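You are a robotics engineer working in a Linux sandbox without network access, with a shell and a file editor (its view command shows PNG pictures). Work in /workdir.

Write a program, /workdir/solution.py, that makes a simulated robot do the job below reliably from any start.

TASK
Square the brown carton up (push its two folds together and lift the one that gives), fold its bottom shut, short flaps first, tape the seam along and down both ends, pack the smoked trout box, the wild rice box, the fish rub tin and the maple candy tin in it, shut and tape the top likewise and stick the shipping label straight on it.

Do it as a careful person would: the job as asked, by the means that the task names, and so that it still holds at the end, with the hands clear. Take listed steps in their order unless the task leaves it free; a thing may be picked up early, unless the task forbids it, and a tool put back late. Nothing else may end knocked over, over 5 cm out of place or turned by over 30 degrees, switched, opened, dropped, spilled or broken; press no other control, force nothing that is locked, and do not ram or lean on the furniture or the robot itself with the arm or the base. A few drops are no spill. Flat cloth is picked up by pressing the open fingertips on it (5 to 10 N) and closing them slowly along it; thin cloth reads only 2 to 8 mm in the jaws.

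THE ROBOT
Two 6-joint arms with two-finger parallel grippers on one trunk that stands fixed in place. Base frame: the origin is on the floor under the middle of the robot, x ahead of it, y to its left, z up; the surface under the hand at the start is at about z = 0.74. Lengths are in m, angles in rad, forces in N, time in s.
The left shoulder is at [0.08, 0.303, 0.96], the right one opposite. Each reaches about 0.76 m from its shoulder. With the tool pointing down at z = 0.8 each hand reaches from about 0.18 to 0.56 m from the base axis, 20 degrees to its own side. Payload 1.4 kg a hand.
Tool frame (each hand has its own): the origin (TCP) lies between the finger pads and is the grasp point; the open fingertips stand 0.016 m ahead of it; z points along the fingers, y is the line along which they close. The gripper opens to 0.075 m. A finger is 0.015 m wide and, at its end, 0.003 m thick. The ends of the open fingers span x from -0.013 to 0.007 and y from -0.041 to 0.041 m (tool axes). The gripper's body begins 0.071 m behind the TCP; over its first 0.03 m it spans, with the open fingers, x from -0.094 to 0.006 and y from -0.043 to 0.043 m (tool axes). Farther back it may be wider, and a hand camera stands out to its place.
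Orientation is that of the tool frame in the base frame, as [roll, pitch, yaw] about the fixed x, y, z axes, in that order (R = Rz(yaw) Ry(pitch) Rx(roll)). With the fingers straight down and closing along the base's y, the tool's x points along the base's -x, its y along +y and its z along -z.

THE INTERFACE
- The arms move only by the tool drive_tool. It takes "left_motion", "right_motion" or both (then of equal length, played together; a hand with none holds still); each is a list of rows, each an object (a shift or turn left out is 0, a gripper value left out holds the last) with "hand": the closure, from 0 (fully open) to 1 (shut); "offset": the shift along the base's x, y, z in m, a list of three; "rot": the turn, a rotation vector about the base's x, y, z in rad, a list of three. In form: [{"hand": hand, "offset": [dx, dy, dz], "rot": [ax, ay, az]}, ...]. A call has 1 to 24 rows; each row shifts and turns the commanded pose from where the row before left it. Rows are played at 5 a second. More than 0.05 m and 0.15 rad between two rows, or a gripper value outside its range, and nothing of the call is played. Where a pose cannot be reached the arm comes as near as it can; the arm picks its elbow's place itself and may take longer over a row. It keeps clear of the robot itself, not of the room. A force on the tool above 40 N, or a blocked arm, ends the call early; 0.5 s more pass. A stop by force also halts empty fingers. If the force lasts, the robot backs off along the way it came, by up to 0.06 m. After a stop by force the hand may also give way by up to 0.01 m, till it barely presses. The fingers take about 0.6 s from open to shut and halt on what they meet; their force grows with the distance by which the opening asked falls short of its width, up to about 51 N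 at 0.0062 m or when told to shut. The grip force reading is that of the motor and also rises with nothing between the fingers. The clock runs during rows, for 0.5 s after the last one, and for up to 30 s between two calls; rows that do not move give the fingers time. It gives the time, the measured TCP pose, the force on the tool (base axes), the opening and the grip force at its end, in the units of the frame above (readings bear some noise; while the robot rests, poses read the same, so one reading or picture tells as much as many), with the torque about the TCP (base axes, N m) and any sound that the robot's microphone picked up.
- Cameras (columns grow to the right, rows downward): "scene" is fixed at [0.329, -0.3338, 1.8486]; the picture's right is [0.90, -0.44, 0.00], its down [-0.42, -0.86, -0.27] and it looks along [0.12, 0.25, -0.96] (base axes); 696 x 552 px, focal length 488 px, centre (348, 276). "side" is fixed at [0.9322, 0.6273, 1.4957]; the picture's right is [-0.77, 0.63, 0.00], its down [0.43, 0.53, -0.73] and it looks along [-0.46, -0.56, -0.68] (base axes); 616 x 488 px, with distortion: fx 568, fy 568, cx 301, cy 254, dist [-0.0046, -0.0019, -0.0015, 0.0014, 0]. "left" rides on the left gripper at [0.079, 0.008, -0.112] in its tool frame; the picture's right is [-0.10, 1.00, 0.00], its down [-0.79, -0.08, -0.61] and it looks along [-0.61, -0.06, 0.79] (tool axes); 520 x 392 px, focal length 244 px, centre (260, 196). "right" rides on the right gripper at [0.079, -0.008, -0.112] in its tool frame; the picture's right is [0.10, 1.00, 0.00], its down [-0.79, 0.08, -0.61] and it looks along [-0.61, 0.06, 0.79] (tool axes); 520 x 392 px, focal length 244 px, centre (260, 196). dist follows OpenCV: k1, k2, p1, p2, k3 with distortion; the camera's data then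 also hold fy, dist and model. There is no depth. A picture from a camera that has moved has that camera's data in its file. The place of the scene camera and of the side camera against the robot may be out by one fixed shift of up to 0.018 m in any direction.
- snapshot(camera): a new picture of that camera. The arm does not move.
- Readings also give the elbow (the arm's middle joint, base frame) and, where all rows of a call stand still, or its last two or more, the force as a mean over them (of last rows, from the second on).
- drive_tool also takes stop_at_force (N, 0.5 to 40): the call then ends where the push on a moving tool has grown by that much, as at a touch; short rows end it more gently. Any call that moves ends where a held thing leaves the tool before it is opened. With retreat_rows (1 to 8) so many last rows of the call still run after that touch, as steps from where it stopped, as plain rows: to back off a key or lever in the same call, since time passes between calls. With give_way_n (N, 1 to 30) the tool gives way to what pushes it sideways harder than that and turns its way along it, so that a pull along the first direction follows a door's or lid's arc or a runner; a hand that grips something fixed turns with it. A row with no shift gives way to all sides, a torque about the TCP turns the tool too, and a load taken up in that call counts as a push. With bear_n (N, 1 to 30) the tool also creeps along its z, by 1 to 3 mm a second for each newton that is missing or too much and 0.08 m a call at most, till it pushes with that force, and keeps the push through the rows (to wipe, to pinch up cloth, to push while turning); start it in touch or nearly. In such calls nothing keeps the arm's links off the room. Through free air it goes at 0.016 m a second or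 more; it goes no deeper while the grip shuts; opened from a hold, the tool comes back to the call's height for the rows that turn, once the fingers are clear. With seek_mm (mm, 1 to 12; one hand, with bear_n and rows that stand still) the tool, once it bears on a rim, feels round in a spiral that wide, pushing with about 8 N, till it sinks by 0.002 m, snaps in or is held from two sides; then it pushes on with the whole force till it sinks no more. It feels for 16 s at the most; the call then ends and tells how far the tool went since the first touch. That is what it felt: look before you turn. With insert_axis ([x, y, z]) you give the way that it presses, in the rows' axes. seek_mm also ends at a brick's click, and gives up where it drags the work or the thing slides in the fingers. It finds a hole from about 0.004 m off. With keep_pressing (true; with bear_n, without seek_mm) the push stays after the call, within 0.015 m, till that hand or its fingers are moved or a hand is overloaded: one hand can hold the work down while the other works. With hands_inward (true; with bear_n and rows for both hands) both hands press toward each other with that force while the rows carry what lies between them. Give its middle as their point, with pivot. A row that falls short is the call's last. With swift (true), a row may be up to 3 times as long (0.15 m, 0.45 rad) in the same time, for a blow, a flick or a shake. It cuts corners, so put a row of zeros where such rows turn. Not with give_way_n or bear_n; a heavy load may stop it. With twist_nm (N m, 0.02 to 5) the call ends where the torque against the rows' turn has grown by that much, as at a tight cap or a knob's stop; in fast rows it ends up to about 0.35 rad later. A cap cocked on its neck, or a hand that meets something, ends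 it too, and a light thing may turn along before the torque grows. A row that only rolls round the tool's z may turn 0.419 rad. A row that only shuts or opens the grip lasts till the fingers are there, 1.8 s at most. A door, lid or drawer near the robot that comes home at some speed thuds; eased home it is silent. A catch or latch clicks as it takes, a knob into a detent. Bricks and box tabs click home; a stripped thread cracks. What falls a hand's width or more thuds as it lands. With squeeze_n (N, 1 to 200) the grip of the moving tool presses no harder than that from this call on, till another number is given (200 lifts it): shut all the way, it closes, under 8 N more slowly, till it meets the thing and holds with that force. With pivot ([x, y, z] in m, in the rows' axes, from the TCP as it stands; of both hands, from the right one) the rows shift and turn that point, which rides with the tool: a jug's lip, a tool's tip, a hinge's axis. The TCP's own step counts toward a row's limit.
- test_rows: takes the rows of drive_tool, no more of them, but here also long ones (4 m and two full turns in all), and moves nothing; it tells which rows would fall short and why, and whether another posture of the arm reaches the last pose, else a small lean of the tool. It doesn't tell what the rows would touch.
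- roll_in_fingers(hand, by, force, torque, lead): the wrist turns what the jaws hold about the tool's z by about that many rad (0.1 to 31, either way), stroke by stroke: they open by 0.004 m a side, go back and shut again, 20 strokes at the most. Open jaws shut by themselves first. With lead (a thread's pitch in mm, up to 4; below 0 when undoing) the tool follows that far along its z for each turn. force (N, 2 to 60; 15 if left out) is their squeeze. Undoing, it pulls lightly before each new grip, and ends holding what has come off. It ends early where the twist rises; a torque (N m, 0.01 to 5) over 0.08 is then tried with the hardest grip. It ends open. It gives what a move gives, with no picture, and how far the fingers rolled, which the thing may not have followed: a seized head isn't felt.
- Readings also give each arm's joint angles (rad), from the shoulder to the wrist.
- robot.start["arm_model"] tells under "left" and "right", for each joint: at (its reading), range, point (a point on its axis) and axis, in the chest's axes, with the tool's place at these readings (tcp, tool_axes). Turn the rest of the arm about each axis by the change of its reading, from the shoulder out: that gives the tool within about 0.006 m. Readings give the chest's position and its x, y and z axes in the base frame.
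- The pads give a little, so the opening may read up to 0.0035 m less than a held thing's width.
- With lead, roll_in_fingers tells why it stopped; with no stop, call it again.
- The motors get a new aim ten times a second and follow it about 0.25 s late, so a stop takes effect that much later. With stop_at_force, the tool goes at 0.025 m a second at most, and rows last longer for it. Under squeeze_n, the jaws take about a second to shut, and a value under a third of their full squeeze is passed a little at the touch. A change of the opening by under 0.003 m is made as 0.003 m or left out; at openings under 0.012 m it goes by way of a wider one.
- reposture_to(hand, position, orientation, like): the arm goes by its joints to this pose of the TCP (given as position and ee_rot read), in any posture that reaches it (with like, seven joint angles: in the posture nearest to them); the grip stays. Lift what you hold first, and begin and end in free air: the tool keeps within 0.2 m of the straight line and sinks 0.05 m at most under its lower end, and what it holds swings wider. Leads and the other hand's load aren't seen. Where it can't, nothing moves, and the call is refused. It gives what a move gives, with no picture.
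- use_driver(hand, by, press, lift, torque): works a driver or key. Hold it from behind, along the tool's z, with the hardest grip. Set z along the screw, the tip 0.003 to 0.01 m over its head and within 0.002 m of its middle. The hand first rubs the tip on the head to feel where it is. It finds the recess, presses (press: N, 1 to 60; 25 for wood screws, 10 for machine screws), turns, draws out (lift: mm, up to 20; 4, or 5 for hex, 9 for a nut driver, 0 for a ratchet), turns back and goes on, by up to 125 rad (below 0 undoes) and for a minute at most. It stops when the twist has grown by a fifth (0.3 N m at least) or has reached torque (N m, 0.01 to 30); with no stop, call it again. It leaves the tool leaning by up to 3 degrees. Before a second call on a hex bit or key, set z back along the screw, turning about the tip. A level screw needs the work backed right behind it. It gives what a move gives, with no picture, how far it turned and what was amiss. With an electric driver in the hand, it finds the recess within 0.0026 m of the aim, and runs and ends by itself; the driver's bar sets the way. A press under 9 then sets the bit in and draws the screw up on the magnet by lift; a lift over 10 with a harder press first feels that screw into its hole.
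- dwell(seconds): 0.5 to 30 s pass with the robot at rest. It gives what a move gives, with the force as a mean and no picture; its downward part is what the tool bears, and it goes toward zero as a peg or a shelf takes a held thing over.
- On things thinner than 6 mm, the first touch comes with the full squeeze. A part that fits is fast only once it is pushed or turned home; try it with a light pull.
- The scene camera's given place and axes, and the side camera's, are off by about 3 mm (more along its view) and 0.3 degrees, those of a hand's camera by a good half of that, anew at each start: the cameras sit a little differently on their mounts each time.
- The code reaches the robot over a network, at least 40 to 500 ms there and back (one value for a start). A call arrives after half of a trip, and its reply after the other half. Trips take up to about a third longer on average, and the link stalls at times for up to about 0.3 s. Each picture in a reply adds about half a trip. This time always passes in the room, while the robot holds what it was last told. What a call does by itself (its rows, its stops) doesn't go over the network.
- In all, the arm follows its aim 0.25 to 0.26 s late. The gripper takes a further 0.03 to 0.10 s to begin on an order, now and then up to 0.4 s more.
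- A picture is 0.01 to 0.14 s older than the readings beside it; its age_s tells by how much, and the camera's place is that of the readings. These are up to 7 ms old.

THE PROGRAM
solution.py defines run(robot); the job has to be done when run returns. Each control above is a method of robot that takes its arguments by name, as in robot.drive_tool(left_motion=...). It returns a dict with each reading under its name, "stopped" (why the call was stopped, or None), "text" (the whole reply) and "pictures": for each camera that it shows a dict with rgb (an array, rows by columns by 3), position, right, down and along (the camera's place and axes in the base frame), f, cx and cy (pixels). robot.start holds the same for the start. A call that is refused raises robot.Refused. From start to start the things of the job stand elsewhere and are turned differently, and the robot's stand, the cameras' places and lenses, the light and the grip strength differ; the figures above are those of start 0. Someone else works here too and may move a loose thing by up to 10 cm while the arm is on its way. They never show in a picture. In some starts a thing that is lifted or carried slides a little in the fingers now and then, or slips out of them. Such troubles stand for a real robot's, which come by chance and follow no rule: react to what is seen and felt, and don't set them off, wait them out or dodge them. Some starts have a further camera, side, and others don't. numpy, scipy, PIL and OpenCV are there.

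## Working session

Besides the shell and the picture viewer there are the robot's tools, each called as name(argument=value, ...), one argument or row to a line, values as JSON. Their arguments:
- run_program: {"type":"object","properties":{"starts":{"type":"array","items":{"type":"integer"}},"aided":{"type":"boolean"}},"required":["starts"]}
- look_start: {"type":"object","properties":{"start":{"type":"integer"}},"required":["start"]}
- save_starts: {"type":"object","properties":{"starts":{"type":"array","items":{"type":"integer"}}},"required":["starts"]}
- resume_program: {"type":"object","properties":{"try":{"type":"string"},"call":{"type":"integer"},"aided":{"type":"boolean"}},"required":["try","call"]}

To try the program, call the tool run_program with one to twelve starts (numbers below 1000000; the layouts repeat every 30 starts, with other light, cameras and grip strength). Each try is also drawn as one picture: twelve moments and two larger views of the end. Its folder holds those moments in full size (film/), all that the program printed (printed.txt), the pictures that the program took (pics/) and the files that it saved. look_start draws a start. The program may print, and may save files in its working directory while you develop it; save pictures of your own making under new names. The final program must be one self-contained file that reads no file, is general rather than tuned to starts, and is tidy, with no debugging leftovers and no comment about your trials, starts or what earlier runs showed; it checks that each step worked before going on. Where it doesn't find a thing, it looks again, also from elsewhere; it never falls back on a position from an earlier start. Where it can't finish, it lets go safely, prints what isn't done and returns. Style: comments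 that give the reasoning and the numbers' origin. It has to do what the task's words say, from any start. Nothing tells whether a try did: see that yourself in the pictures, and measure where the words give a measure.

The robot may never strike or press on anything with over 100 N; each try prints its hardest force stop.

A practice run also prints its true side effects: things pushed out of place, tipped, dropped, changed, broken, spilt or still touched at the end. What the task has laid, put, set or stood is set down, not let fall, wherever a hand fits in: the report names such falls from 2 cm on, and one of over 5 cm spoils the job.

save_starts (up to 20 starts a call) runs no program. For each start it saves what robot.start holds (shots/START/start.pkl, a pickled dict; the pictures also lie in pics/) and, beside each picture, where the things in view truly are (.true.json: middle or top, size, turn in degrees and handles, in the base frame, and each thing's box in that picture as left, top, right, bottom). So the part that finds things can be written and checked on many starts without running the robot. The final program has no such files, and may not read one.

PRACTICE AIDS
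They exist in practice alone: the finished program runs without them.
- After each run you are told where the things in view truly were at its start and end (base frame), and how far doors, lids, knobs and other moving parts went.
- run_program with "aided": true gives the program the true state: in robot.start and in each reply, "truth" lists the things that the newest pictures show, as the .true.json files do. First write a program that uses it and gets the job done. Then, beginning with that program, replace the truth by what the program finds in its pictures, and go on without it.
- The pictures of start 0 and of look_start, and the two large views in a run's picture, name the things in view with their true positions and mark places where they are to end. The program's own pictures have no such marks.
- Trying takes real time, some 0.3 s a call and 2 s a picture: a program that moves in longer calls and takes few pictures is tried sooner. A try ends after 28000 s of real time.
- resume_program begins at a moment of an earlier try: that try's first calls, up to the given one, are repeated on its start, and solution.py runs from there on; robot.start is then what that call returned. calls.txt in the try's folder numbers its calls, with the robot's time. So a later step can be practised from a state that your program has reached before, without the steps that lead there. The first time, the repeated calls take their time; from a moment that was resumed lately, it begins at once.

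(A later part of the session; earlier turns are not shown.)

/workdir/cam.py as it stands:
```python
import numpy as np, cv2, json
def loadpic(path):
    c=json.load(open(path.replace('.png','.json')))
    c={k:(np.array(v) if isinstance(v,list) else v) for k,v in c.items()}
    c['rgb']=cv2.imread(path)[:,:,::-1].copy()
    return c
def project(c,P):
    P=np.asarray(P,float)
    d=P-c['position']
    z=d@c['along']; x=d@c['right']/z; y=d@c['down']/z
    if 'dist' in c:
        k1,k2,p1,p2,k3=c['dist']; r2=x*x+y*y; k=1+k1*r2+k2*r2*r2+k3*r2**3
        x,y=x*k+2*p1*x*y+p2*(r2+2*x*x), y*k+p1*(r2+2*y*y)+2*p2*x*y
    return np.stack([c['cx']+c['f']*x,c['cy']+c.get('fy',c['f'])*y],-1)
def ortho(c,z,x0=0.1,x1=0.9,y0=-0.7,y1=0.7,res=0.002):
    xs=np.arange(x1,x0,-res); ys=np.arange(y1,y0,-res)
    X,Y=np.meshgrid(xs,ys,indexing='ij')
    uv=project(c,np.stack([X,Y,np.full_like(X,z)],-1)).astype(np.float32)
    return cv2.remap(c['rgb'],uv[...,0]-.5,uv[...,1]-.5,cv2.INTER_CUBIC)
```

run_program(
  starts=[0],
  aided=true,
)

```text
start 0: the program ran to its end; ended at 31 s after 20 calls; force stops 0; side effects: none; picture: runs/003_start0/film.png
truly, at the start (base frame, m): brown carton middle [0.484, 0.089, 0.742], turned -100.0 degrees; smoked trout box middle [0.32, 0.256, 0.754], turned 103.0 degrees; brown carton inside top [0.441, 0.097, 0.823], turned -100.0 degrees; wild rice box middle [0.38, 0.427, 0.758], turned 137.0 degrees; fish rub tin middle [0.491, 0.428, 0.759], turned 173.0 degrees; maple candy tin middle [0.535, 0.306, 0.759], turned -6.0 degrees; shipping label middle [0.385, -0.496, 0.815], turned -65.0 degrees; brown carton back bottom flap middle [0.366, -0.052, 0.751], turned to 0.0 degrees (shut 90.0, open 0.0); brown carton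 back wall middle [0.456, -0.068, 0.751], turned to 178.0 degrees (shut 90.0, open 0.0); brown carton front bottom flap middle [0.395, 0.105, 0.742], turned to 0.0 degrees (shut 90.0, open 0.0); brown carton left bottom flap middle [0.404, 0.134, 0.748], turned to 0.0 degrees (shut 90.0, open 0.0); brown carton left wall middle [0.49, 0.119, 0.748], turned to 2.0 degrees (shut 90.0, open 0.0); brown carton back top flap middle [0.546, -0.084, 0.751], turned to 0.0 degrees (shut 90.0, open 0.0); brown carton front top flap middle [0.574, 0.073, 0.742], turned to 0.0 degrees (shut 90.0, open 0.0); brown carton left top flap middle [0.576, 0.104, 0.748], turned to 0.0 degrees (shut 90.0, open 0.0); blue tape gun middle [0.51, -0.295, 0.769], turned -8.0 degrees
truly, at the end (base frame, m): brown carton middle [0.484, 0.089, 0.742], turned -100.0 degrees; smoked trout box middle [0.32, 0.256, 0.754], turned 103.0 degrees; brown carton inside top [0.441, 0.097, 0.823], turned -100.0 degrees; wild rice box middle [0.38, 0.427, 0.758], turned 137.0 degrees; fish rub tin middle [0.491, 0.428, 0.759], turned 173.0 degrees; maple candy tin middle [0.535, 0.306, 0.759], turned -6.0 degrees; shipping label middle [0.385, -0.496, 0.815], turned -65.0 degrees; blue tape gun middle [0.51, -0.295, 0.769], turned -8.0 degrees; label feeder middle [0.409, -0.485, 0.777], turned -65.0 degrees; brown carton right wall middle [0.451, -0.098, 0.745], turned to 2.0 degrees (shut 90.0, open 0.0); brown carton right bottom flap middle [0.365, -0.082, 0.745], turned to -0.0 degrees (shut 90.0, open 0.0); brown carton back wall middle [0.456, -0.068, 0.751], turned to 178.0 degrees (shut 90.0, open 0.0); brown carton right top flap middle [0.537, -0.113, 0.745], turned to -0.0 degrees (shut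 90.0, open 0.0); brown carton back bottom flap middle [0.366, -0.052, 0.751], turned to 0.0 degrees (shut 90.0, open 0.0); brown carton back top flap middle [0.546, -0.084, 0.751], turned to 0.0 degrees (shut 90.0, open 0.0); brown carton left bottom flap middle [0.404, 0.134, 0.748], turned to 0.0 degrees (shut 90.0, open 0.0)
truly, parts that move: brown carton back bottom flap turns from 90 (shut) to 0 (open) degrees: 0 at the start, 0 to 0 on the way, 0 at the end; brown carton back wall turns from 90 (shut) to 0 (open) degrees: 178 at the start, 178 to 178 on the way, 178 at the end; brown carton front bottom flap turns from 90 (shut) to 0 (open) degrees: 0 at the start, 0 to 0 on the way, 0 at the end; brown carton left bottom flap turns from 90 (shut) to 0 (open) degrees: 0 at the start, 0 to 0 on the way, 0 at the end; brown carton left wall turns from 90 (shut) to 0 (open) degrees: 2 at the start, 2 to 2 on the way, 2 at the end; brown carton back top flap turns from 90 (shut) to 0 (open) degrees: 0 at the start, 0 to 0 on the way, 0 at the end; brown carton front top flap turns from 90 (shut) to 0 (open) degrees: 0 at the start, 0 to 0 on the way, 0 at the end; brown carton left top flap turns from 90 (shut) to 0 (open) degrees: 0 at the start, 0 to 0 on the way, 0 at the end
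op': [0.441, 0.097, 0.823], 'size': [0.208, 0.148], 'yaw': -100.0}, {'name': 'wild rice box', 'centre': [0.38, 0.427, 0.758], 'size': [0.1, 0.05, 0.036], 'yaw': 137.0, 'tilt': 0, 'foot_top_z': [0.74, 0.776]}, {'name': 'fish rub tin', 'centre': [0.491, 0.428, 0.759], 'size': [0.053, 0.053, 0.039], 'yaw': 173.0, 'tilt': 0, 'foot_top_z': [0.74, 0.779]}, {'name': 'maple candy tin', 'centre': [0.535, 0.306, 0.759], 'size': [0.053, 0.053, 0.039], 'yaw': -6.0, 'tilt': 0, 'foot_top_z': [0.74, 0.779]}, {'name': 'shipping label', 'centre': [0.385, -0.496, 0.815], 'size': [0.076, 0.114, 0.0], 'yaw': -65.0, 'tilt': 0, 'foot_top_z': [0.814, 0.816]}, {'name': 'blue tape gun', 'centre': [0.51, -0.295, 0.769], 'size': [0.307, 0.125, 0.058], 'yaw': -8.0, 'tilt': 0, 'foot_top_z': [0.74, 0.798], 'handles': [[0.415, -0.299, 0.769]]}, {'name': 'label feeder', 'centre': [0.409, -0.485, 0.777], 'size': [0.12, 0.118, 0.075], 'yaw': -65.0, 'tilt': 0, 'foot_top_z': [0.74, 0.815]}, {'name': 'brown carton right wall', 'centre': [0.451, -0.098, 0.745], 'moves': 'turns', 'axis': [-0.98, 0.18, 0.0], 'pivot': [0.465, -0.019, 0.743], 'now': 2.0, 'shut_open': [90.0, 0.0]}, {'name': 'brown carton right bottom flap', 'centre': [0.365, -0.082, 0.745], 'handles': [[0.338, -0.052, 0.744]], 'moves': 'turns', 'axis': [0.18, 0.98, -0.03], 'pivot': [0.405, -0.09, 0.745], 'now': -0.0, 'shut_open': [90.0, 0.0]}, {'name': 'brown carton back wall', 'centre': [0.456, -0.068, 0.751], 'moves': 'turns', 'axis': [-0.98, 0.18, 0.0], 'pivot': [0.437, -0.176, 0.749], 'now': 178.0, 'shut_open': [90.0, 0.0]}, {'name': 'brown carton right top flap', 'centre': [0.537, -0.113, 0.745], 'handles': [[0.569, -0.119, 0.745]], 'moves': 'turns', 'axis': [-0.18, -0.98, 0.03], 'pivot': [0.497, -0.106, 0.745], 'now': -0.0, 'shut_open': [90.0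, 0.0]}, {'name': 'brown carton back bottom flap', 'centre': [0.366, -0.052, 0.751], 'handles': [[0.328, -0.082, 0.751]], 'moves': 'turns', 'axis': [-0.18, -0.98, 0.0], 'pivot': [0.407, -0.059, 0.751], 'now': 0.0, 'shut_open': [90.0, 0.0]}, {'name': 'brown carton back top flap', 'centre': [0.546, -0.084, 0.751], 'handles': [[0.578, -0.09, 0.751]], 'moves': 'turns', 'axis': [0.18, 0.98, 0.0], 'pivot': [0.506, -0.077, 0.751], 'now': 0.0, 'shut_open': [90.0, 0.0]}, {'name': 'brown carton left bottom flap', 'centre': [0.404, 0.134, 0.748], 'handles': [[0.367, 0.115, 0.749]], 'moves': 'turns', 'axis': [-0.18, -0.98, 0.03], 'pivot': [0.444, 0.127, 0.748], 'now': 0.0, 'shut_open': [90.0, 0.0]}]
```

```bash
cd /workdir; ls -R . | grep -v 000_ | grep -v shots | tail -60 | tr '\n' ' '
```

```text
start.pkl   pics start.pkl   pics start.pkl   pics start.pkl   pics start.pkl   pics start.pkl   pics start.pkl   pics start.pkl   pics start.pkl   pics start.pkl   pics start.pkl   pics start.pkl   pics start.pkl   ./start0: pics  ./start0/pics:  ./v: a.png b.png c.png 
```

```bash
cd /workdir; ls -R runs; cut -c1-900 runs/003_start0/printed.txt | head -120; cat runs/003_start0/calls.txt | cut -c1-200 | head -30
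```

```text
runs:
003_start0

runs/003_start0:
calls.txt
film
film.png
pics
printed.txt
solution.py

runs/003_start0/film:
00_0s.png
01_6s.png
02_6s.png
03_11s.png
04_11s.png
05_16s.png
06_16s.png
07_28s.png
08_28s.png
09_30s.png
10_30s.png
11_31s.png

runs/003_start0/pics:
000_left.json
000_left.png
000_right.json
000_right.png
000_scene.json
000_scene.png
000_side.json
000_side.png
018_right.json
018_right.png
023_right.json
023_right.png
024_scene.json
024_scene.png
['Refused', 'start']
dict_keys(['stopped', 'text', 'time', 'left_position', 'left_ee_rot', 'left_contact_force', 'left_wrist_torque', 'left_grip_width', 'left_grasp_force', 'left_joint angles', 'left_elbow', 'right_position', 'right_ee_rot', 'right_contact_force', 'right_wrist_torque', 'right_grip_width', 'right_grasp_force', 'right_joint angles', 'right_elbow', 'chest position', 'chest axes', 'truth', 'pictures', 'arm_model'])
{'stopped': None, 'time': 2.3, 'left_position': [0.3493, 0.361, 0.9555], 'left_ee_rot': [3.135, -0.005, 3.129], 'left_contact_force': [-0.2, -0.6, 0.3], 'left_wrist_torque': [-0.03, 0.0, -0.02], 'left_grip_width': 0.0751, 'left_grasp_force': 0.0, 'left_joint angles': [-0.176, 0.262, 0.0, 1.627, 1.257, 1.58, -0.187], 'left_elbow': [0.147, 0.3151, 1.2148], 'right_position': [0.3481, -0.2882, 0.9555], 'right_ee_rot': [-3.131, 0.012, -3.14], 'right_contact_force': [-3.5, 1.1, -1.9], 'right_wrist_torque': [-0.08, -0.04, -0.09], 'right_grip_width': 0.0751, 'right_grasp_force': 0.1, 'right_joint angles': [0.042, 0.223, 0.0, 1.672, 1.236, 1.581, 0.038], 'right_elbow': [0.1381, -0.297, 1.2171], "right joints allow a turn about the tool's z of": [2.094, -2.094], 'chest position': [0.0001, -0.0, 0.9599], 'chest axes': [[1.0, 0.0, 0.0], [0.0, 1.0, 0.0], [0.0, 0.0, 1.0]]} [] True
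time: 2.3
left_position: [0.3493, 0.361, 0.9555]
left_ee_rot: [3.135, -0.005, 3.129]
left_contact_force: [-0.2, -0.6, 0.3]
left_wrist_torque: [-0.03, 0.0, -0.02]
left_grip_width: 0.0751
left_grasp_force: 0.0
left_joint angles: [-0.176, 0.262, 0.0, 1.627, 1.257, 1.58, -0.187]
left_elbow: [0.147, 0.3151, 1.2148]
right_position: [0.3481, -0.2882, 0.9555]
right_ee_rot: [-3.131, 0.012, -3.14]
right_contact_force: [-3.5, 1.1, -1.9]
right_wrist_torque: [-0.08, -0.04, -0.09]
right_grip_width: 0.0751
right_grasp_force: 0.1
right_joint angles: [0.042, 0.223, 0.0, 1.672, 1.236, 1.581, 0.038]
right_elbow: [0.1381, -0.297, 1.2171]
right joints allow a turn about the tool's z of: [2.094, -2.094]
chest position: [0.0001, -0.0, 0.9599]
chest axes: [[1.0, 0.0, 0.0], [0.0, 1.0, 0.0], [0.0, 0.0, 1.0]]
real 1.709031343460083
3.5 [0.3483, -0.2883, 0.9556] [-3.131, 0.012, -3.14] 0.9918644428253174
4.8 [0.3484, -0.2883, 0.9556] [-3.131, 0.012, -3.14] 1.0229220390319824
6.0 [0.3484, -0.2883, 0.9556] [-3.132, 0.014, -3.14] 0.9891281127929688
7.0 [0.3486, -0.2886, 0.9577] [-3.131, 0.012, -3.14] [-2.8, 0.3, -1.1]
8.0 [0.3488, -0.2885, 0.9593] [-3.131, 0.012, -3.14] [-2.6, 1.3, -1.2]
9.0 [0.3483, -0.2886, 0.9605] [-3.131, 0.01, -3.14] [-3.2, 0.7, -1.8]
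10.1 [0.3472, -0.2885, 0.9615] [-3.131, 0.005, -3.14] [-1.7, -0.1, -2.0]
11.1 [0.3476, -0.2882, 0.9637] [-3.131, 0.007, -3.138] [-3.6, -0.5, -2.0]
12.1 [0.348, -0.2885, 0.9639] [-3.131, 0.009, -3.14] [-2.4, -0.8, 0.1]
13.2 [0.3486, -0.2885, 0.964] [-3.131, 0.011, -3.14] [0.8, 0.0, 1.2]
14.2 [0.3501, -0.2884, 0.9634] [-3.131, 0.018, -3.14] [0.7, 0.7, 0.4]
15.2 [0.3502, -0.2886, 0.9615] [-3.131, 0.018, -3.14] [1.1, 0.1, 1.7]
16.2 [0.35, -0.2886, 0.96] [-3.131, 0.018, -3.14] [3.1, 0.8, 1.7]
{'stopped': None, 'taken': ''} ['right'] True
taken
real 3.3777403831481934
{'stopped': None, 'text': 'right hand would fall short: row 1 (row 1: joint 4 at its end (1 is at the shoulder); short by 0.371 m and 0.0 rad; no clear posture reaches the last pose from here)', 'right hand would fall short': 'row 1 (row 1: joint 4 at its end (1 is at the shoulder); short by 0.371 m and 0.0 rad; no clear posture reaches the last pose from here)', 'truth': [{'name': 'brown carton', 'centre': [0.484, 0.089, 0.742], 'size': [0.22, 0.101, 0.004], 'yaw': -100.0, 'tilt': 0, 'foot_top_z': [0.74, 0.743]}, {'name': 'smoked trout box', 'centre': [0.32, 0.256, 0.754], 'size': [0.12, 0.052, 0.028], 'yaw': 103.0, 'tilt': 0, 'foot_top_z': [0.74, 0.768]}, {'name': 'brown carton inside', 'top': [0.441, 0.097, 0.823], 'size': [0.208, 0.148], 'yaw': -100.0}, {'name': 'wild rice box', 'centre': [0.38, 0.427, 0.758], 'size': [0.1, 0.05, 0.036], 'yaw': 137.0, 'tilt': 0, 'foot_top_z': [0.74, 
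{'stopped': None, 'time': 27.9, 'left_position': [0.3493, 0.3611, 0.9555], 'left_ee_rot': [3.135, -0.005, 3.131], 'left_contact_force': [0.1, -0.8, -0.2], 'left_mean force': [0.02, -0.05, -0.06], 'left_wrist_torque': [0.01, 0.02, 0.0], 'left_grip_width': 0.0751, 'left_grasp_force': 0.1, 'left_joint angles': [-0.176, 0.26, 0.0, 1.627, 1.257, 1.58, -0.187], 'left_elbow': [0.147, 0.3151, 1.2148], 'right_position': [0.3496, -0.2891, 0.9597], 'right_ee_rot': [-3.131, 0.014, -3.14], 'right_contact_force': [-0.6, 1.0, 0.8], 'right_mean force': [0.35, 0.51, 1.04], 'right_wrist_torque': [-0.04, 0.01, -0.05], 'right_grip_width': 0.0751, 'right_grasp_force': 0.0, 'right_joint angles': [0.038, 0.223, 0.0, 1.655, 1.25, 1.581, 0.037], 'right_elbow': [0.1381, -0.297, 1.2171], 'chest position': [0.0001, -0.0, 0.9599], 'chest axes': [[1.0, 0.0, 0.0], [0.0, 1.0, 0.0], [0.0, 0.0, 1.0]]} [] True
time: 27.9
left_position: [0.3493, 0.3611, 0.9555]
left_ee_rot: [3.135, -0.005, 3.131]
left_contact_force: [0.1, -0.8, -0.2]
left_mean force: [0.02, -0.05, -0.06]
left_wrist_torque: [0.01, 0.02, 0.0]
left_grip_width: 0.0751
left_grasp_force: 0.1
left_joint angles: [-0.176, 0.26, 0.0, 1.627, 1.257, 1.58, -0.187]
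left_elbow: [0.147, 0.3151, 1.2148]
right_position: [0.3496, -0.2891, 0.9597]
right_ee_rot: [-3.131, 0.014, -3.14]
right_contact_force: [-0.6, 1.0, 0.8]
right_mean force: [0.35, 0.51, 1.04]
right_wrist_torque: [-0.04, 0.01, -0.05]
right_grip_width: 0.0751
right_grasp_force: 0.0
right_joint angles: [0.038, 0.223, 0.0, 1.655, 1.25, 1.581, 0.037]
right_elbow: [0.1381, -0.297, 1.2171]
chest position: [0.0001, -0.0, 0.9599]
chest axes: [[1.0, 0.0, 0.0], [0.0, 1.0, 0.0], [0.0, 0.0, 1.0]]
real 7.527906894683838
{'stopped': None, 'time': 29.5, 'left_position': [0.3493, 0.3611, 0.9555], 'left_ee_rot': [3.135, -0.005, 3.131], 'left_contact_force': [-0.8, -0.3, 0.0], 'left_wrist_torque': [-0.03, 0.01, 0.01], 'left_grip_width': 0.0751, 'left_grasp_force': 0.1, 'left_joint angles': [-0.176, 0.26, 0.0, 1.627, 1.257, 1.58, -0.187], 'left_elbow': [0.147, 0.3151, 1.2148], 'right_position': [0.3875, -0.2889, 0.8987], 'right_ee_rot': [-3.131, 0.011, -3.138], 'right_contact_force': [-1.1, 1.0, -0.5], 'right_wrist_torque': [-0.02, 0.06, -0.03], 'right_grip_width': 0.0751, 'right_grasp_force': 0.1, 'right_joint angles': [0.035, 0.41, 0.0, 1.653, 1.068, 1.581, 0.031], 'right_elbow': [0.185, -0.2962, 1.202], "right joints allow a turn about the tool's z of": [2.094, -2.094], 'chest position': [0.0001, -0.0, 0.9599], 'chest axes': [[1.0, 0.0, 0.0], [0.0, 1.0, 0.0], [0.0, 0.0, 1.0]]} [] True
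time: 29.5
left_position: [0.3493, 0.3611, 0.9555]
left_ee_rot: [3.135, -0.005, 3.131]
left_contact_force: [-0.8, -0.3, 0.0]
left_wrist_torque: [-0.03, 0.01, 0.01]
left_grip_width: 0.0751
left_grasp_force: 0.1
left_joint angles: [-0.176, 0.26, 0.0, 1.627, 1.257, 1.58, -0.187]
left_elbow: [0.147, 0.3151, 1.2148]
right_position: [0.3875, -0.2889, 0.8987]
right_ee_rot: [-3.131, 0.011, -3.138]
right_contact_force: [-1.1, 1.0, -0.5]
right_wrist_torque: [-0.02, 0.06, -0.03]
right_grip_width: 0.0751
right_grasp_force: 0.1
right_joint angles: [0.035, 0.41, 0.0, 1.653, 1.068, 1.581, 0.031]
right_elbow: [0.185, -0.2962, 1.202]
right joints allow a turn about the tool's z of: [2.094, -2.094]
chest position: [0.0001, -0.0, 0.9599]
chest axes: [[1.0, 0.0, 0.0], [0.0, 1.0, 0.0], [0.0, 0.0, 1.0]]
[{'name': 'brown carton', 'centre': [0.484, 0.089, 0.742], 'size': [0.22, 0.101, 0.004], 'yaw': -100.0, 'tilt': 0, 'foot_top_z': [0.74, 0.743]}, {'name': 'smoked trout box', 'centre': [0.32, 0.256, 0.754], 'size': [0.12, 0.052, 0.028], 'yaw': 103.0, 'tilt': 0, 'foot_top_z': [0.74, 0.768]}, {'name': 'brown carton inside', 'top': [0.441, 0.097, 0.823], 'size': [0.208, 0.148], 'yaw': -100.0}, {'name': 'wild rice box', 'centre': [0.38, 0.427, 0.758], 'size': [0.1, 0.05, 0.036], 'yaw': 137.0, 'tilt': 0, 'foot_top_z': [0.74, 0.776]}, {'name': 'fish rub tin', 'centre': [0.491, 0.428, 0.759], 'size': [0.053, 0.053, 0.039], 'yaw': 173.0, 'tilt': 0, 'foot_top_z': [0.74, 0.779]}, {'name': 'maple candy tin', 'centre': [0.535, 0.306, 0.759], 'size': [0.053, 0.053, 0.039], 'yaw': -6.0, 'tilt': 0, 'foot_top_z': [0.74, 0.779]}, {'name': 'shipping label', 'centre': [0.385, -0.496, 0.815], 'size': [0.076,
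1 2.3 s drive_tool
2 3.5 s drive_tool
3 4.8 s drive_tool
4 6.0 s drive_tool
5 7.0 s drive_tool
6 8.0 s drive_tool
7 9.0 s drive_tool
8 10.1 s drive_tool
9 11.1 s drive_tool
10 12.1 s drive_tool
11 13.2 s drive_tool
12 14.2 s drive_tool
13 15.2 s drive_tool
14 16.2 s drive_tool
15 16.6 s snapshot
16 17.1 s test_rows
17 27.9 s dwell
18 29.5 s drive_tool
19 29.9 s snapshot
20 30.4 s snapshot
```

```bash
cd /workdir; mkdir -p src
cat > src/kin.py <<'E'
import numpy as np
from scipy.spatial.transform import Rotation as Rot
import pickle
s=pickle.load(open('/workdir/shots/0/start.pkl','rb'))
for h in ('left','right'):
    m=s['arm_model'][h]
    P=np.array(m['point']);A=np.array(m['axis']);q=np.array(m['at'])
    def fk(qq):
        R=np.eye(3);t=np.zeros(3);pts=[];ax=[]
        for i in range(7):
            pts.append(R@P[i]+t);ax.append(R@A[i])
            if i==2: continue
            Ri=Rot.from_rotvec(A[i]/np.linalg.norm(A[i])*(qq[i]-q[i])).as_matrix()
            t=t+R@(P[i]-Ri@P[i]);R=R@Ri
        return np.array(pts),np.array(ax),R@np.array(m['tcp'])+t,R@np.array(m['tool_axes']).T
    np.set_printoptions(precision=4,suppress=True)
    for x in fk([0,0,0,np.pi/2,0,np.pi/2,0]): print(x)
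E
python3 src/kin.py
```

```text
[[ 0.06    0.3    -0.0409]
 [ 0.08    0.3     0.    ]
 [ 0.08    0.3     0.    ]
 [ 0.08    0.3     0.264 ]
 [ 0.325   0.3     0.324 ]
 [ 0.399   0.3     0.3636]
 [ 0.4343  0.3     0.324 ]]
[[ 0.  0. -1.]
 [ 0.  1.  0.]
 [ 0.  0.  0.]
 [ 0.  1. -0.]
 [ 0.  1. -0.]
 [-0.  0.  1.]
 [-1. -0. -0.]]
[0.5653 0.3    0.28  ]
[[ 0.0001  0.      1.    ]
 [-0.0001  1.      0.    ]
 [-1.     -0.0001  0.    ]]
[[ 0.06   -0.3    -0.0409]
 [ 0.08   -0.2999  0.    ]
 [ 0.08   -0.2999  0.    ]
 [ 0.08   -0.3     0.264 ]
 [ 0.325  -0.2999  0.324 ]
 [ 0.399  -0.3     0.3635]
 [ 0.4343 -0.3     0.3241]]
[[ 0.      0.      1.    ]
 [-0.      1.      0.    ]
 [ 0.      0.      0.    ]
 [-0.      1.     -0.    ]
 [-0.      1.      0.    ]
 [ 0.0001  0.     -1.    ]
 [ 1.      0.      0.0001]]
[ 0.5653 -0.3     0.2801]
[[ 0.0001  0.      1.    ]
 [ 0.      1.      0.    ]
 [-1.      0.      0.0001]]
```

```bash
cd /workdir; cat > lib.py <<'E'
import numpy as np, cv2, json, os, pickle
from scipy.spatial.transform import Rotation as Rot
np.set_printoptions(precision=4,suppress=True,linewidth=160)
D=np.pi/180
X,Y,Z=np.eye(3)
def V(*a): return np.array(a,float)
def unit(v): v=np.asarray(v,float); return v/np.linalg.norm(v)
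def rot(axis,a): return Rot.from_rotvec(np.asarray(axis,float)*a).as_matrix()
def rvec(R): return Rot.from_matrix(R).as_rotvec()
def frame(z,x=None,y=None):
    z=unit(z)
    if x is not None:
        x=np.asarray(x,float); x=unit(x-z*(x@z)); y=np.cross(z,x)
    else:
        y=np.asarray(y,float); y=unit(y-z*(y@z)); x=np.cross(y,z)
    return np.stack([x,y,z],1)
DOWN=frame(-Z,x=-X)
def down(yaw=0,pitch=0,roll=0):
    """yaw about z; pitch>0 fingers lean forward (away along the yawed x); roll>0 fingers lean to the left"""
    return rot(Z,yaw*D)@rot(X,roll*D)@rot(Y,-pitch*D)@DOWN
R0=V([0,0,1],[0,1,0],[-1,0,0])
SIDE={'left':1,'right':-1}
LO=V(-2.5,-1.536,-1.536,-1.536,-1.536,-2.059); HI=V(2.5,2.059,1.483,1.536,1.536,2.059)
def canon(h,q):
    s=SIDE[h]; return V(-s*q[0],q[1],q[3]-np.pi/2,q[4],s*(q[5]-np.pi/2),-s*q[6])
def uncanon(h,a):
    s=SIDE[h]; return [-s*a[0],a[1],0.0,a[2]+np.pi/2,a[3],s*a[4]+np.pi/2,-s*a[5]]
def fk(h,a,full=False):
    R=rot(Z,a[0]); S=V(.06,.3*SIDE[h],.96)+R@V(.02,0,0)
    R=R@rot(Y,a[1]); E=S+R@V(0,0,.264)
    R=R@rot(Y,a[2]); F=E+R@V(.245,0,.06)
    R=R@rot(Y,a[3]); W=F+R@V(.074,0,0)
    R=R@rot(Z,a[4])@rot(X,a[5])@R0
    P=W+R@V(.044,0,.1663)
    return (P,R,S,E,F,W) if full else (P,R)
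def wrap(a): return (a+np.pi)%(2*np.pi)-np.pi
def ik(h,P,R):
    """returns canonical joints, margin (rad; <0 = out of range)"""
    W=P-R@V(.044,0,.1663)-V(.06,.3*SIDE[h],.96)
    a1=np.arctan2(W[1],W[0]); M=rot(Z,-a1)@R@R0.T
    a5=np.arcsin(np.clip(M[1,0],-1,1)); p=np.arctan2(-M[2,0],M[0,0]); a6=np.arctan2(-M[1,2],M[1,1])
    r=np.hypot(W[0],W[1])-.02-.074*np.cos(p); z=W[2]+.074*np.sin(p)
    l1,l2=.264,np.hypot(.245,.06); d=np.hypot(r,z)
    c=(d*d-l1*l1-l2*l2)/(2*l1*l2); e=np.arccos(np.clip(c,-1,1))
    a2=np.arctan2(r,z)-np.arctan2(l2*np.sin(e),l1+l2*np.cos(e)); a3=e-np.arctan2(.245,.06)
    a=V(a1,a2,a3,wrap(p-a2-a3),a5,a6)
    m=min((a-LO).min(),(HI-a).min(),e-.25 if c<1 else -.25-(c-1))
    return a,m
def project(c,P):
    d=np.asarray(P,float)-c['position']
    z=d@c['along']; x=d@c['right']/z; y=d@c['down']/z
    if 'dist' in c:
        k1,k2,p1,p2,k3=c['dist']; r2=x*x+y*y; k=1+k1*r2+k2*r2*r2+k3*r2**3
        x,y=x*k+2*p1*x*y+p2*(r2+2*x*x), y*k+p1*(r2+2*y*y)+2*p2*x*y
    return np.stack([c['cx']+c['f']*x,c['cy']+c.get('fy',c['f'])*y],-1)
def ray(c,uv):
    uv=np.asarray(uv,float)
    return c['along']+((uv[...,0]-c['cx'])/c['f'])[...,None]*c['right']+((uv[...,1]-c['cy'])/c.get('fy',c['f']))[...,None]*c['down']
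def onz(c,uv,z):
    r=ray(c,uv); return c['position']+r*((z-c['position'][2])/r[...,2])[...,None]
def loadpic(path):
    c=json.load(open(path.replace('.png','.json')))
    c={k:(np.array(v) if isinstance(v,list) else v) for k,v in c.items()}
    c['rgb']=cv2.imread(path)[:,:,::-1].copy()
    return c
class Bot:
    def __init__(s,robot,state=None):
        s.robot=robot; s.r=robot.start; s.truth={}; s.n=0
        s.cmd={h:s.pose(h) for h in SIDE}; s.note(robot.start)
        if state:
            st=pickle.load(open(state,'rb')); s.cmd=st['cmd']; s.n=st['n']; s.mem=st.get('mem',{})
        else: s.mem={}
    def save(s,name=None):
        pickle.dump({'cmd':s.cmd,'n':s.n,'mem':s.mem},open(name or 'state_%03d.pkl'%s.n,'wb'))
    def note(s,r):
        for t in r.get('truth',[]): s.truth[t['name'].replace('brown carton ','')]=t
    def pose(s,h): return V(*s.r[h+'_position']),Rot.from_euler('xyz',s.r[h+'_ee_rot']).as_matrix()
    def force(s,h): return V(*s.r[h+'_contact_force'])
    def width(s,h): return s.r[h+'_grip_width']
    def call(s,name,**k):
        r=getattr(s.robot,name)(**k); s.n+=1; s.note(r)
        if 'time' in r: s.r=r
        return r
    def snap(s,cam):
        r=s.call('snapshot',camera=cam); s.save(); return r['pictures'][cam]
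    def play(s,paths,**k):
        """paths: {hand:[(P,R,grip or None),...]} of equal length, one entry a row"""
        n=len(next(iter(paths.values())))
        for h,p in paths.items():
            w=min((ik(h,P,R)[1],i) for i,(P,R,g) in enumerate(p))
            if w[0]<0: print('  !ik',h,w,ik(h,*p[w[1]][:2])[0])
        for i0 in range(0,n,24):
            args={}
            for h,p in paths.items():
                rows=[];P0,Q0=s.cmd[h]
                for P,R,g in p[i0:i0+24]:
                    row={'offset':[float(v) for v in P-P0],'rot':[float(v) for v in rvec(R@Q0.T)]}
                    if g is not None: row['hand']=float(g)
                    rows.append(row);P0,Q0=P,R
                s.cmd[h]=(P0,Q0); args[h+'_motion']=rows
            r=s.call('drive_tool',**args,**k)
            extra=[l for l in r['text'].split('\n') if not l.startswith(('time','left_','right_','chest','left joints','right joints'))]
            if extra: print('  >>',extra)
            if r['stopped']:
                print('  STOP',r['stopped'])
                for h in paths: s.cmd[h]=s.pose(h)
                s.save(); return r['stopped']
            s.save()
    def go(s,left=None,right=None,step=.04,turn=.14,**k):
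        """each of left/right: list of waypoints (P,R,grip); None keeps; both advance together"""
        W={h:(w if isinstance(w,list) else [w]) for h,w in (('left',left),('right',right)) if w is not None}
        cur={h:s.cmd[h] for h in W}; paths={h:[] for h in W}
        for i in range(max(map(len,W.values()))):
            nxt={};n=1
            for h,w in W.items():
                e=tuple(w[i] if i<len(w) and w[i] is not None else ())+(None,)*3
                P=cur[h][0] if e[0] is None else np.asarray(e[0],float); R=cur[h][1] if e[1] is None else e[1]
                nxt[h]=(P,R,e[2]); n=max(n,int(np.ceil(np.linalg.norm(P-cur[h][0])/step-1e-6)),int(np.ceil(np.linalg.norm(rvec(R@cur[h][1].T))/turn-1e-6)))
            for h,(P,R,g) in nxt.items():
                P0,Q0=cur[h]; w=rvec(R@Q0.T)
                paths[h]+=[(P0+(P-P0)*j/n,rot(w,j/n)@Q0,g) for j in range(1,n+1)]; cur[h]=(P,R)
        return s.play(paths,**k)
    def show(s,tag='',hands=('left','right')):
        o='[%d t=%.0f] %s'%(s.n,s.r['time'],tag)
        for h in hands:
            P,R=s.pose(h); o+=' | %s %s e%s r%s F%s w%.4f'%(h[0],P.round(3),((P-s.cmd[h][0])*1000).round().astype(int),(rvec(R@s.cmd[h][1].T)/D).round().astype(int),s.force(h).round().astype(int),s.width(h))
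        print(o)
    def carton(s):
        t=s.truth; c=t.get('brown carton')
        o='   carton %s yaw %s tilt %s z%s'%(c['centre'],c['yaw'],c['tilt'],c['foot_top_z']) if c else ''
        o+=' walls '+' '.join('%s%s'%(w[0],t.get(w+' wall',{}).get('now')) for w in ('left','back','right'))
        for e in ('bottom','top'): o+=' %s '%e+' '.join('%s%s'%(w[0],t.get('%s %s flap'%(w,e),{}).get('now')) for w in ('left','right','front','back'))
        print(o)
def camat(h,C,target,up):
    """tool pose that puts the hand camera at C looking at target, picture's down opposite to up"""
    s=SIDE[h]; Rc=np.stack([V(-.10*s,1,0),V(-.79,-.08*s,-.61),V(-.61,-.06*s,.79)],1); Rc=frame(Rc[:,2],x=Rc[:,0])
    R=frame(np.asarray(target)-C,y=-np.asarray(up,float))@Rc.T
    return C-R@V(.079,.008*s,-.112),R
E
cat > mont.py <<'E'
import sys,cv2,numpy as np,glob,os
# usage: mont.py run cols scale [pattern ...]
run=sys.argv[1]
if run=='last': run=sorted(glob.glob('/workdir/runs/*'))[-1]
else: run=glob.glob('/workdir/runs/%s*'%run)[0]
cols=int(sys.argv[2]); sc=float(sys.argv[3]); pats=sys.argv[4:] or ['*']
fs=[]
for p in pats:
    fs+=[f for f in sorted(glob.glob(run+'/'+(p if '/' in p else 'pics/'+p)+'.png')) if not os.path.basename(f).startswith('000')]
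ims=[]
for f in fs:
    im=cv2.resize(cv2.imread(f),None,fx=sc,fy=sc,interpolation=cv2.INTER_CUBIC if sc>1 else cv2.INTER_AREA); cv2.putText(im,os.path.basename(f)[:-4],(3,14),0,.5,(0,255,255),1); ims.append(im)
H=max(i.shape[0] for i in ims);W=max(i.shape[1] for i in ims)
o=np.zeros((H*((len(ims)+cols-1)//cols),W*cols,3),np.uint8)
for k,i in enumerate(ims): o[k//cols*H:k//cols*H+i.shape[0],k%cols*W:k%cols*W+i.shape[1]]=i
cv2.imwrite('/workdir/v/m.png',o); print(run,len(ims),o.shape)
E
cat > solution.py <<'E'
import sys; sys.path.insert(0,'/workdir')
from lib import *
def run(robot):
    b=Bot(robot)
    G=V(.62,-.31,.77)
    views=[(V(.50,-.30,.98),V(.60,-.30,.77),-X),(V(.56,-.40,.95),V(.63,-.32,.77),-X+Y*0),(V(.54,-.2,.95),V(.63,-.32,.77),-X),(V(.40,-.30,.96),V(.47,-.3,.77),-X),(V(.33,-.52,1.0),V(.39,-.49,.8),-X),(V(.22,-.54,.9),V(.39,-.49,.85),-Z)]
    b.go(right=(V(.3,-.3,.98),None))
    for C,T,up in views[:5]:
        P,R=camat('right',C,T+V(.08,0,0),up); print(P,ik('right',P,R))
        b.go(right=[(P+V(0,0,.03),R)]); b.show(); b.snap('right')
E
python3 -c "
from lib import *
s=pickle.load(open('shots/3/start.pkl','rb'))
for h in SIDE:
    a=canon(h,s[h+'_joint angles']);P,R=fk(h,a);print(P,s[h+'_position'],a,ik(h,P,R))
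views=[(V(.50,-.30,.98),V(.60,-.30,.77),-X),(V(.56,-.40,.95),V(.63,-.32,.77),-X+Y*0),(V(.54,-.2,.95),V(.63,-.32,.77),-X),(V(.40,-.30,.96),V(.47,-.3,.77),-X),(V(.33,-.52,1.0),V(.39,-.49,.8),-X)]
for C,T,up in views:
    P,R=camat('right',C,T+V(.08,0,0),up); print(P,R[:,2],ik('right',P+V(0,0,.03),R))
"
```

```text
[0.2978 0.3182 1.0112] [0.298, 0.3181, 1.0116] [ 0.07    0.021   0.1052  1.419  -0.0138  0.086 ] (array([ 0.07  ,  0.021 ,  0.1052,  1.419 , -0.0138,  0.086 ]), np.float64(0.11700000000000044))
[0.2732 0.0287 0.9557] [0.273, 0.0291, 0.9559] [ 0.911   0.576  -0.3958  1.382  -0.0092  0.904 ] (array([ 0.911 ,  0.576 , -0.3958,  1.382 , -0.0092,  0.904 ]), np.float64(0.15400000000000036))
[ 0.5848 -0.2998  0.872 ] [ 0.0487  0.0008 -0.9988] (array([-0.0076,  1.2403, -1.3306,  1.6123,  0.0012,  0.0915]), np.float64(-0.6672155597526543))
[ 0.6384 -0.354   0.8471] [-0.009   0.4068 -0.9135] (array([-0.1985,  1.3491, -1.3306,  1.6496,  0.4083, -0.1215]), np.float64(-1.3148153593981053))
[ 0.6201 -0.2617  0.8571] [ 0.0062 -0.554  -0.8325] (array([ 0.2076,  1.3412, -1.3306,  1.6894, -0.5745,  0.343 ]), np.float64(-1.1533204501478493))
[ 0.4803 -0.2998  0.8487] [ 0.0084  0.0008 -1.    ] (array([-0.0092,  0.8085, -0.477 ,  1.2309,  0.0009,  0.0899]), np.float64(0.3050693999745584))
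[ 0.4032 -0.5025  0.8852] [-0.0543  0.1489 -0.9874] (array([-0.5286,  0.8349, -0.6447,  1.5036,  0.1014, -0.4398]), np.float64(0.03244829349573086))
```

```bash
cd /workdir; python3 -c "
from lib import *
for pitch in (-30,0,15,30,45,60,90):
    print('pitch',pitch)
    for z in (.76,.8,.85,.9,.95,1.0,1.05,1.1,1.15):
        ok=[r for r in np.arange(.05,.85,.01) if ik('right',V(.06+r,-.3,z),down(0,pitch))[1]>.02]
        print('  z',z,(round(min(ok),2),round(max(ok),2)) if ok else None,end='')
    print()
"
cat > solution.py <<'E'
import sys; sys.path.insert(0,'/workdir')
from lib import *
def run(robot):
    b=Bot(robot)
    b.go(right=(V(.3,-.3,.98),None))
    for P,R in [(V(.62,-.3,.86),down(0,35)),(V(.66,-.31,.83),down(0,25)),(V(.64,-.22,.88),down(0,30,35)),(V(.62,-.36,.86),down(0,30,-35)),(V(.52,-.3,.84),down(0,5)),(V(.42,-.3,.84),down(0,0)),(V(.44,-.48,.9),down(20,5)),(V(.36,-.50,.88),down(20,20))]:
        b.go(right=[(P,R)]); b.show(hands=['right']); b.snap('right')
E
```

```text
pitch -30
  z 0.76 (np.float64(0.05), np.float64(0.35))  z 0.8 (np.float64(0.05), np.float64(0.33))  z 0.85 (np.float64(0.05), np.float64(0.3))  z 0.9 (np.float64(0.05), np.float64(0.25))  z 0.95 (np.float64(0.06), np.float64(0.14))  z 1.0 None  z 1.05 None  z 1.1 None  z 1.15 None
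pitch 0
  z 0.76 (np.float64(0.06), np.float64(0.48))  z 0.8 (np.float64(0.05), np.float64(0.48))  z 0.85 (np.float64(0.05), np.float64(0.47))  z 0.9 (np.float64(0.05), np.float64(0.45))  z 0.95 (np.float64(0.05), np.float64(0.41))  z 1.0 (np.float64(0.11), np.float64(0.34))  z 1.05 None  z 1.1 None  z 1.15 None
pitch 15
  z 0.76 (np.float64(0.12), np.float64(0.54))  z 0.8 (np.float64(0.08), np.float64(0.54))  z 0.85 (np.float64(0.05), np.float64(0.53))  z 0.9 (np.float64(0.05), np.float64(0.51))  z 0.95 (np.float64(0.05), np.float64(0.49))  z 1.0 (np.float64(0.07), np.float64(0.46))  z 1.05 (np.float64(0.13), np.float64(0.4))  z 1.1 None  z 1.15 None
pitch 30
  z 0.76 (np.float64(0.19), np.float64(0.61))  z 0.8 (np.float64(0.16), np.float64(0.6))  z 0.85 (np.float64(0.07), np.float64(0.59))  z 0.9 (np.float64(0.05), np.float64(0.58))  z 0.95 (np.float64(0.05), np.float64(0.56))  z 1.0 (np.float64(0.06), np.float64(0.53))  z 1.05 (np.float64(0.09), np.float64(0.5))  z 1.1 (np.float64(0.13), np.float64(0.45))  z 1.15 (np.float64(0.23), np.float64(0.35))
pitch 45
  z 0.76 (np.float64(0.25), np.float64(0.67))  z 0.8 (np.float64(0.24), np.float64(0.66))  z 0.85 (np.float64(0.14), np.float64(0.66))  z 0.9 (np.float64(0.12), np.float64(0.65))  z 0.95 (np.float64(0.09), np.float64(0.63))  z 1.0 (np.float64(0.09), np.float64(0.61))  z 1.05 (np.float64(0.09), np.float64(0.57))  z 1.1 (np.float64(0.09), np.float64(0.54))  z 1.15 (np.float64(0.12), np.float64(0.48))
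pitch 60
  z 0.76 (np.float64(0.32), np.float64(0.71))  z 0.8 (np.float64(0.3), np.float64(0.71))  z 0.85 (np.float64(0.29), np.float64(0.71))  z 0.9 (np.float64(0.19), np.float64(0.7))  z 0.95 (np.float64(0.16), np.float64(0.69))  z 1.0 (np.float64(0.13), np.float64(0.67))  z 1.05 (np.float64(0.13), np.float64(0.65))  z 1.1 (np.float64(0.13), np.float64(0.62))  z 1.15 (np.float64(0.13), np.float64(0.58))
pitch 90
  z 0.76 (np.float64(0.59), np.float64(0.74))  z 0.8 (np.float64(0.57), np.float64(0.75))  z 0.85 (np.float64(0.54), np.float64(0.76))  z 0.9 (np.float64(0.48), np.float64(0.77))  z 0.95 (np.float64(0.35), np.float64(0.77))  z 1.0 (np.float64(0.3), np.float64(0.76))  z 1.05 (np.float64(0.22), np.float64(0.75))  z 1.1 (np.float64(0.19), np.float64(0.73))  z 1.15 (np.float64(0.17), np.float64(0.71))
```

run_program(
  starts=[0],
)

```text
start 0: the program ran to its end; ended at 22 s after 17 calls; force stops 0; side effects: none; picture: runs/004_start0/film.png
truly, at the start (base frame, m): brown carton middle [0.484, 0.089, 0.742], turned -100.0 degrees; smoked trout box middle [0.32, 0.256, 0.754], turned 103.0 degrees; brown carton inside top [0.441, 0.097, 0.823], turned -100.0 degrees; wild rice box middle [0.38, 0.427, 0.758], turned 137.0 degrees; fish rub tin middle [0.491, 0.428, 0.759], turned 173.0 degrees; maple candy tin middle [0.535, 0.306, 0.759], turned -6.0 degrees; shipping label middle [0.385, -0.496, 0.815], turned -65.0 degrees; brown carton back bottom flap middle [0.366, -0.052, 0.751], turned to 0.0 degrees (shut 90.0, open 0.0); brown carton back wall middle [0.456, -0.068, 0.751], turned to 178.0 degrees (shut 90.0, open 0.0); brown carton front bottom flap middle [0.395, 0.105, 0.742], turned to 0.0 degrees (shut 90.0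, open 0.0); brown carton left bottom flap middle [0.404, 0.134, 0.748], turned to 0.0 degrees (shut 90.0, open 0.0); brown carton left wall middle [0.49, 0.119, 0.748], turned to 2.0 degrees (shut 90.0, open 0.0); brown carton back top flap middle [0.546, -0.084, 0.751], turned to 0.0 degrees (shut 90.0, open 0.0); brown carton front top flap middle [0.574, 0.073, 0.742], turned to 0.0 degrees (shut 90.0, open 0.0); brown carton left top flap middle [0.576, 0.104, 0.748], turned to 0.0 degrees (shut 90.0, open 0.0); blue tape gun middle [0.51, -0.295, 0.769], turned -8.0 degrees
truly, at the end (base frame, m): brown carton middle [0.484, 0.089, 0.742], turned -100.0 degrees; smoked trout box middle [0.32, 0.256, 0.754], turned 103.0 degrees; brown carton inside top [0.441, 0.097, 0.823], turned -100.0 degrees; wild rice box middle [0.38, 0.427, 0.758], turned 137.0 degrees; fish rub tin middle [0.491, 0.428, 0.759], turned 173.0 degrees; maple candy tin middle [0.535, 0.306, 0.759], turned -6.0 degrees; shipping label middle [0.385, -0.496, 0.815], turned -65.0 degrees; label feeder middle [0.409, -0.485, 0.777], turned -65.0 degrees; blue tape gun middle [0.51, -0.295, 0.769], turned -8.0 degrees; brown carton left bottom flap middle [0.404, 0.134, 0.748], turned to 0.0 degrees (shut 90.0, open 0.0); brown carton front bottom flap middle [0.395, 0.105, 0.742], turned to 0.0 degrees (shut 90.0, open 0.0); brown carton left wall middle [0.49, 0.119, 0.748], turned to 2.0 degrees (shut 90.0, open 0.0); brown carton left top flap middle [0.576, 0.104, 0.748], turned to 0.0 degrees (shut 90.0, open 0.0); brown carton front top flap middle [0.574, 0.073, 0.742], turned to 0.0 degrees (shut 90.0, open 0.0); brown carton right wall middle [0.451, -0.098, 0.745], turned to 2.0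 degrees (shut 90.0, open 0.0); brown carton right bottom flap middle [0.365, -0.082, 0.745], turned to -0.0 degrees (shut 90.0, open 0.0)
truly, parts that move: brown carton back bottom flap turns from 90 (shut) to 0 (open) degrees: 0 at the start, 0 to 0 on the way, 0 at the end; brown carton back wall turns from 90 (shut) to 0 (open) degrees: 178 at the start, 178 to 178 on the way, 178 at the end; brown carton front bottom flap turns from 90 (shut) to 0 (open) degrees: 0 at the start, 0 to 0 on the way, 0 at the end; brown carton left bottom flap turns from 90 (shut) to 0 (open) degrees: 0 at the start, 0 to 0 on the way, 0 at the end; brown carton left wall turns from 90 (shut) to 0 (open) degrees: 2 at the start, 2 to 2 on the way, 2 at the end; brown carton back top flap turns from 90 (shut) to 0 (open) degrees: 0 at the start, 0 to 0 on the way, 0 at the end; brown carton front top flap turns from 90 (shut) to 0 (open) degrees: 0 at the start, 0 to 0 on the way, 0 at the end; brown carton left top flap turns from 90 (shut) to 0 (open) degrees: 0 at the start, 0 to 0 on the way, 0 at the end
[2 t=5]  | r [ 0.615 -0.3    0.863] e[-5 -1  3] r[0 1 0] F[-9  0  0] w0.0751
  !ik right (np.float64(-0.351865986159438), 1) [-0.0176  1.3684 -1.3306  1.0968  0.0074 -0.0159]
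  >> ['right hand out of reach, approached as far as the arm can: row 2 (row 2: the arm is stretched; short by 0.009 m and 0.035 rad)']
[4 t=7]  | r [ 0.649 -0.305  0.826] e[-11   5  -4] r[0 0 0] F[-3  1 -1] w0.0751
  !ik right (np.float64(-0.30234378989732624), 0) [-0.0221  1.351  -1.3306  1.0963  0.1176  0.0376]
[6 t=9]  | r [ 0.63  -0.219  0.872] e[-10   1  -8] r[-1  0 -1] F[9 1 0] w0.0751
[8 t=12]  | r [ 0.611 -0.36   0.858] e[-9 -1 -2] r[ 1 -1  0] F[8 0 0] w0.0751
[10 t=15]  | r [ 0.511 -0.297  0.84 ] e[-9  3  1] r[ 0 -1  1] F[ 2  1 -1] w0.0751
[12 t=17]  | r [ 0.412 -0.298  0.842] e[-8  2  2] r[ 0 -1  0] F[6 0 0] w0.0751
[14 t=19]  | r [ 0.431 -0.478  0.907] e[-9  2  7] r[ 0 -1  0] F[-6  3 -1] w0.0751
[16 t=21]  | r [ 0.354 -0.498  0.882] e[-6  2  2] r[ 1 -1  0] F[ 5 -3  0] w0.0751
```

```bash
cd /workdir; python3 mont.py last 3 1.3
```

```text
/workdir/runs/004_start0 8 (1530, 2028, 3)
```

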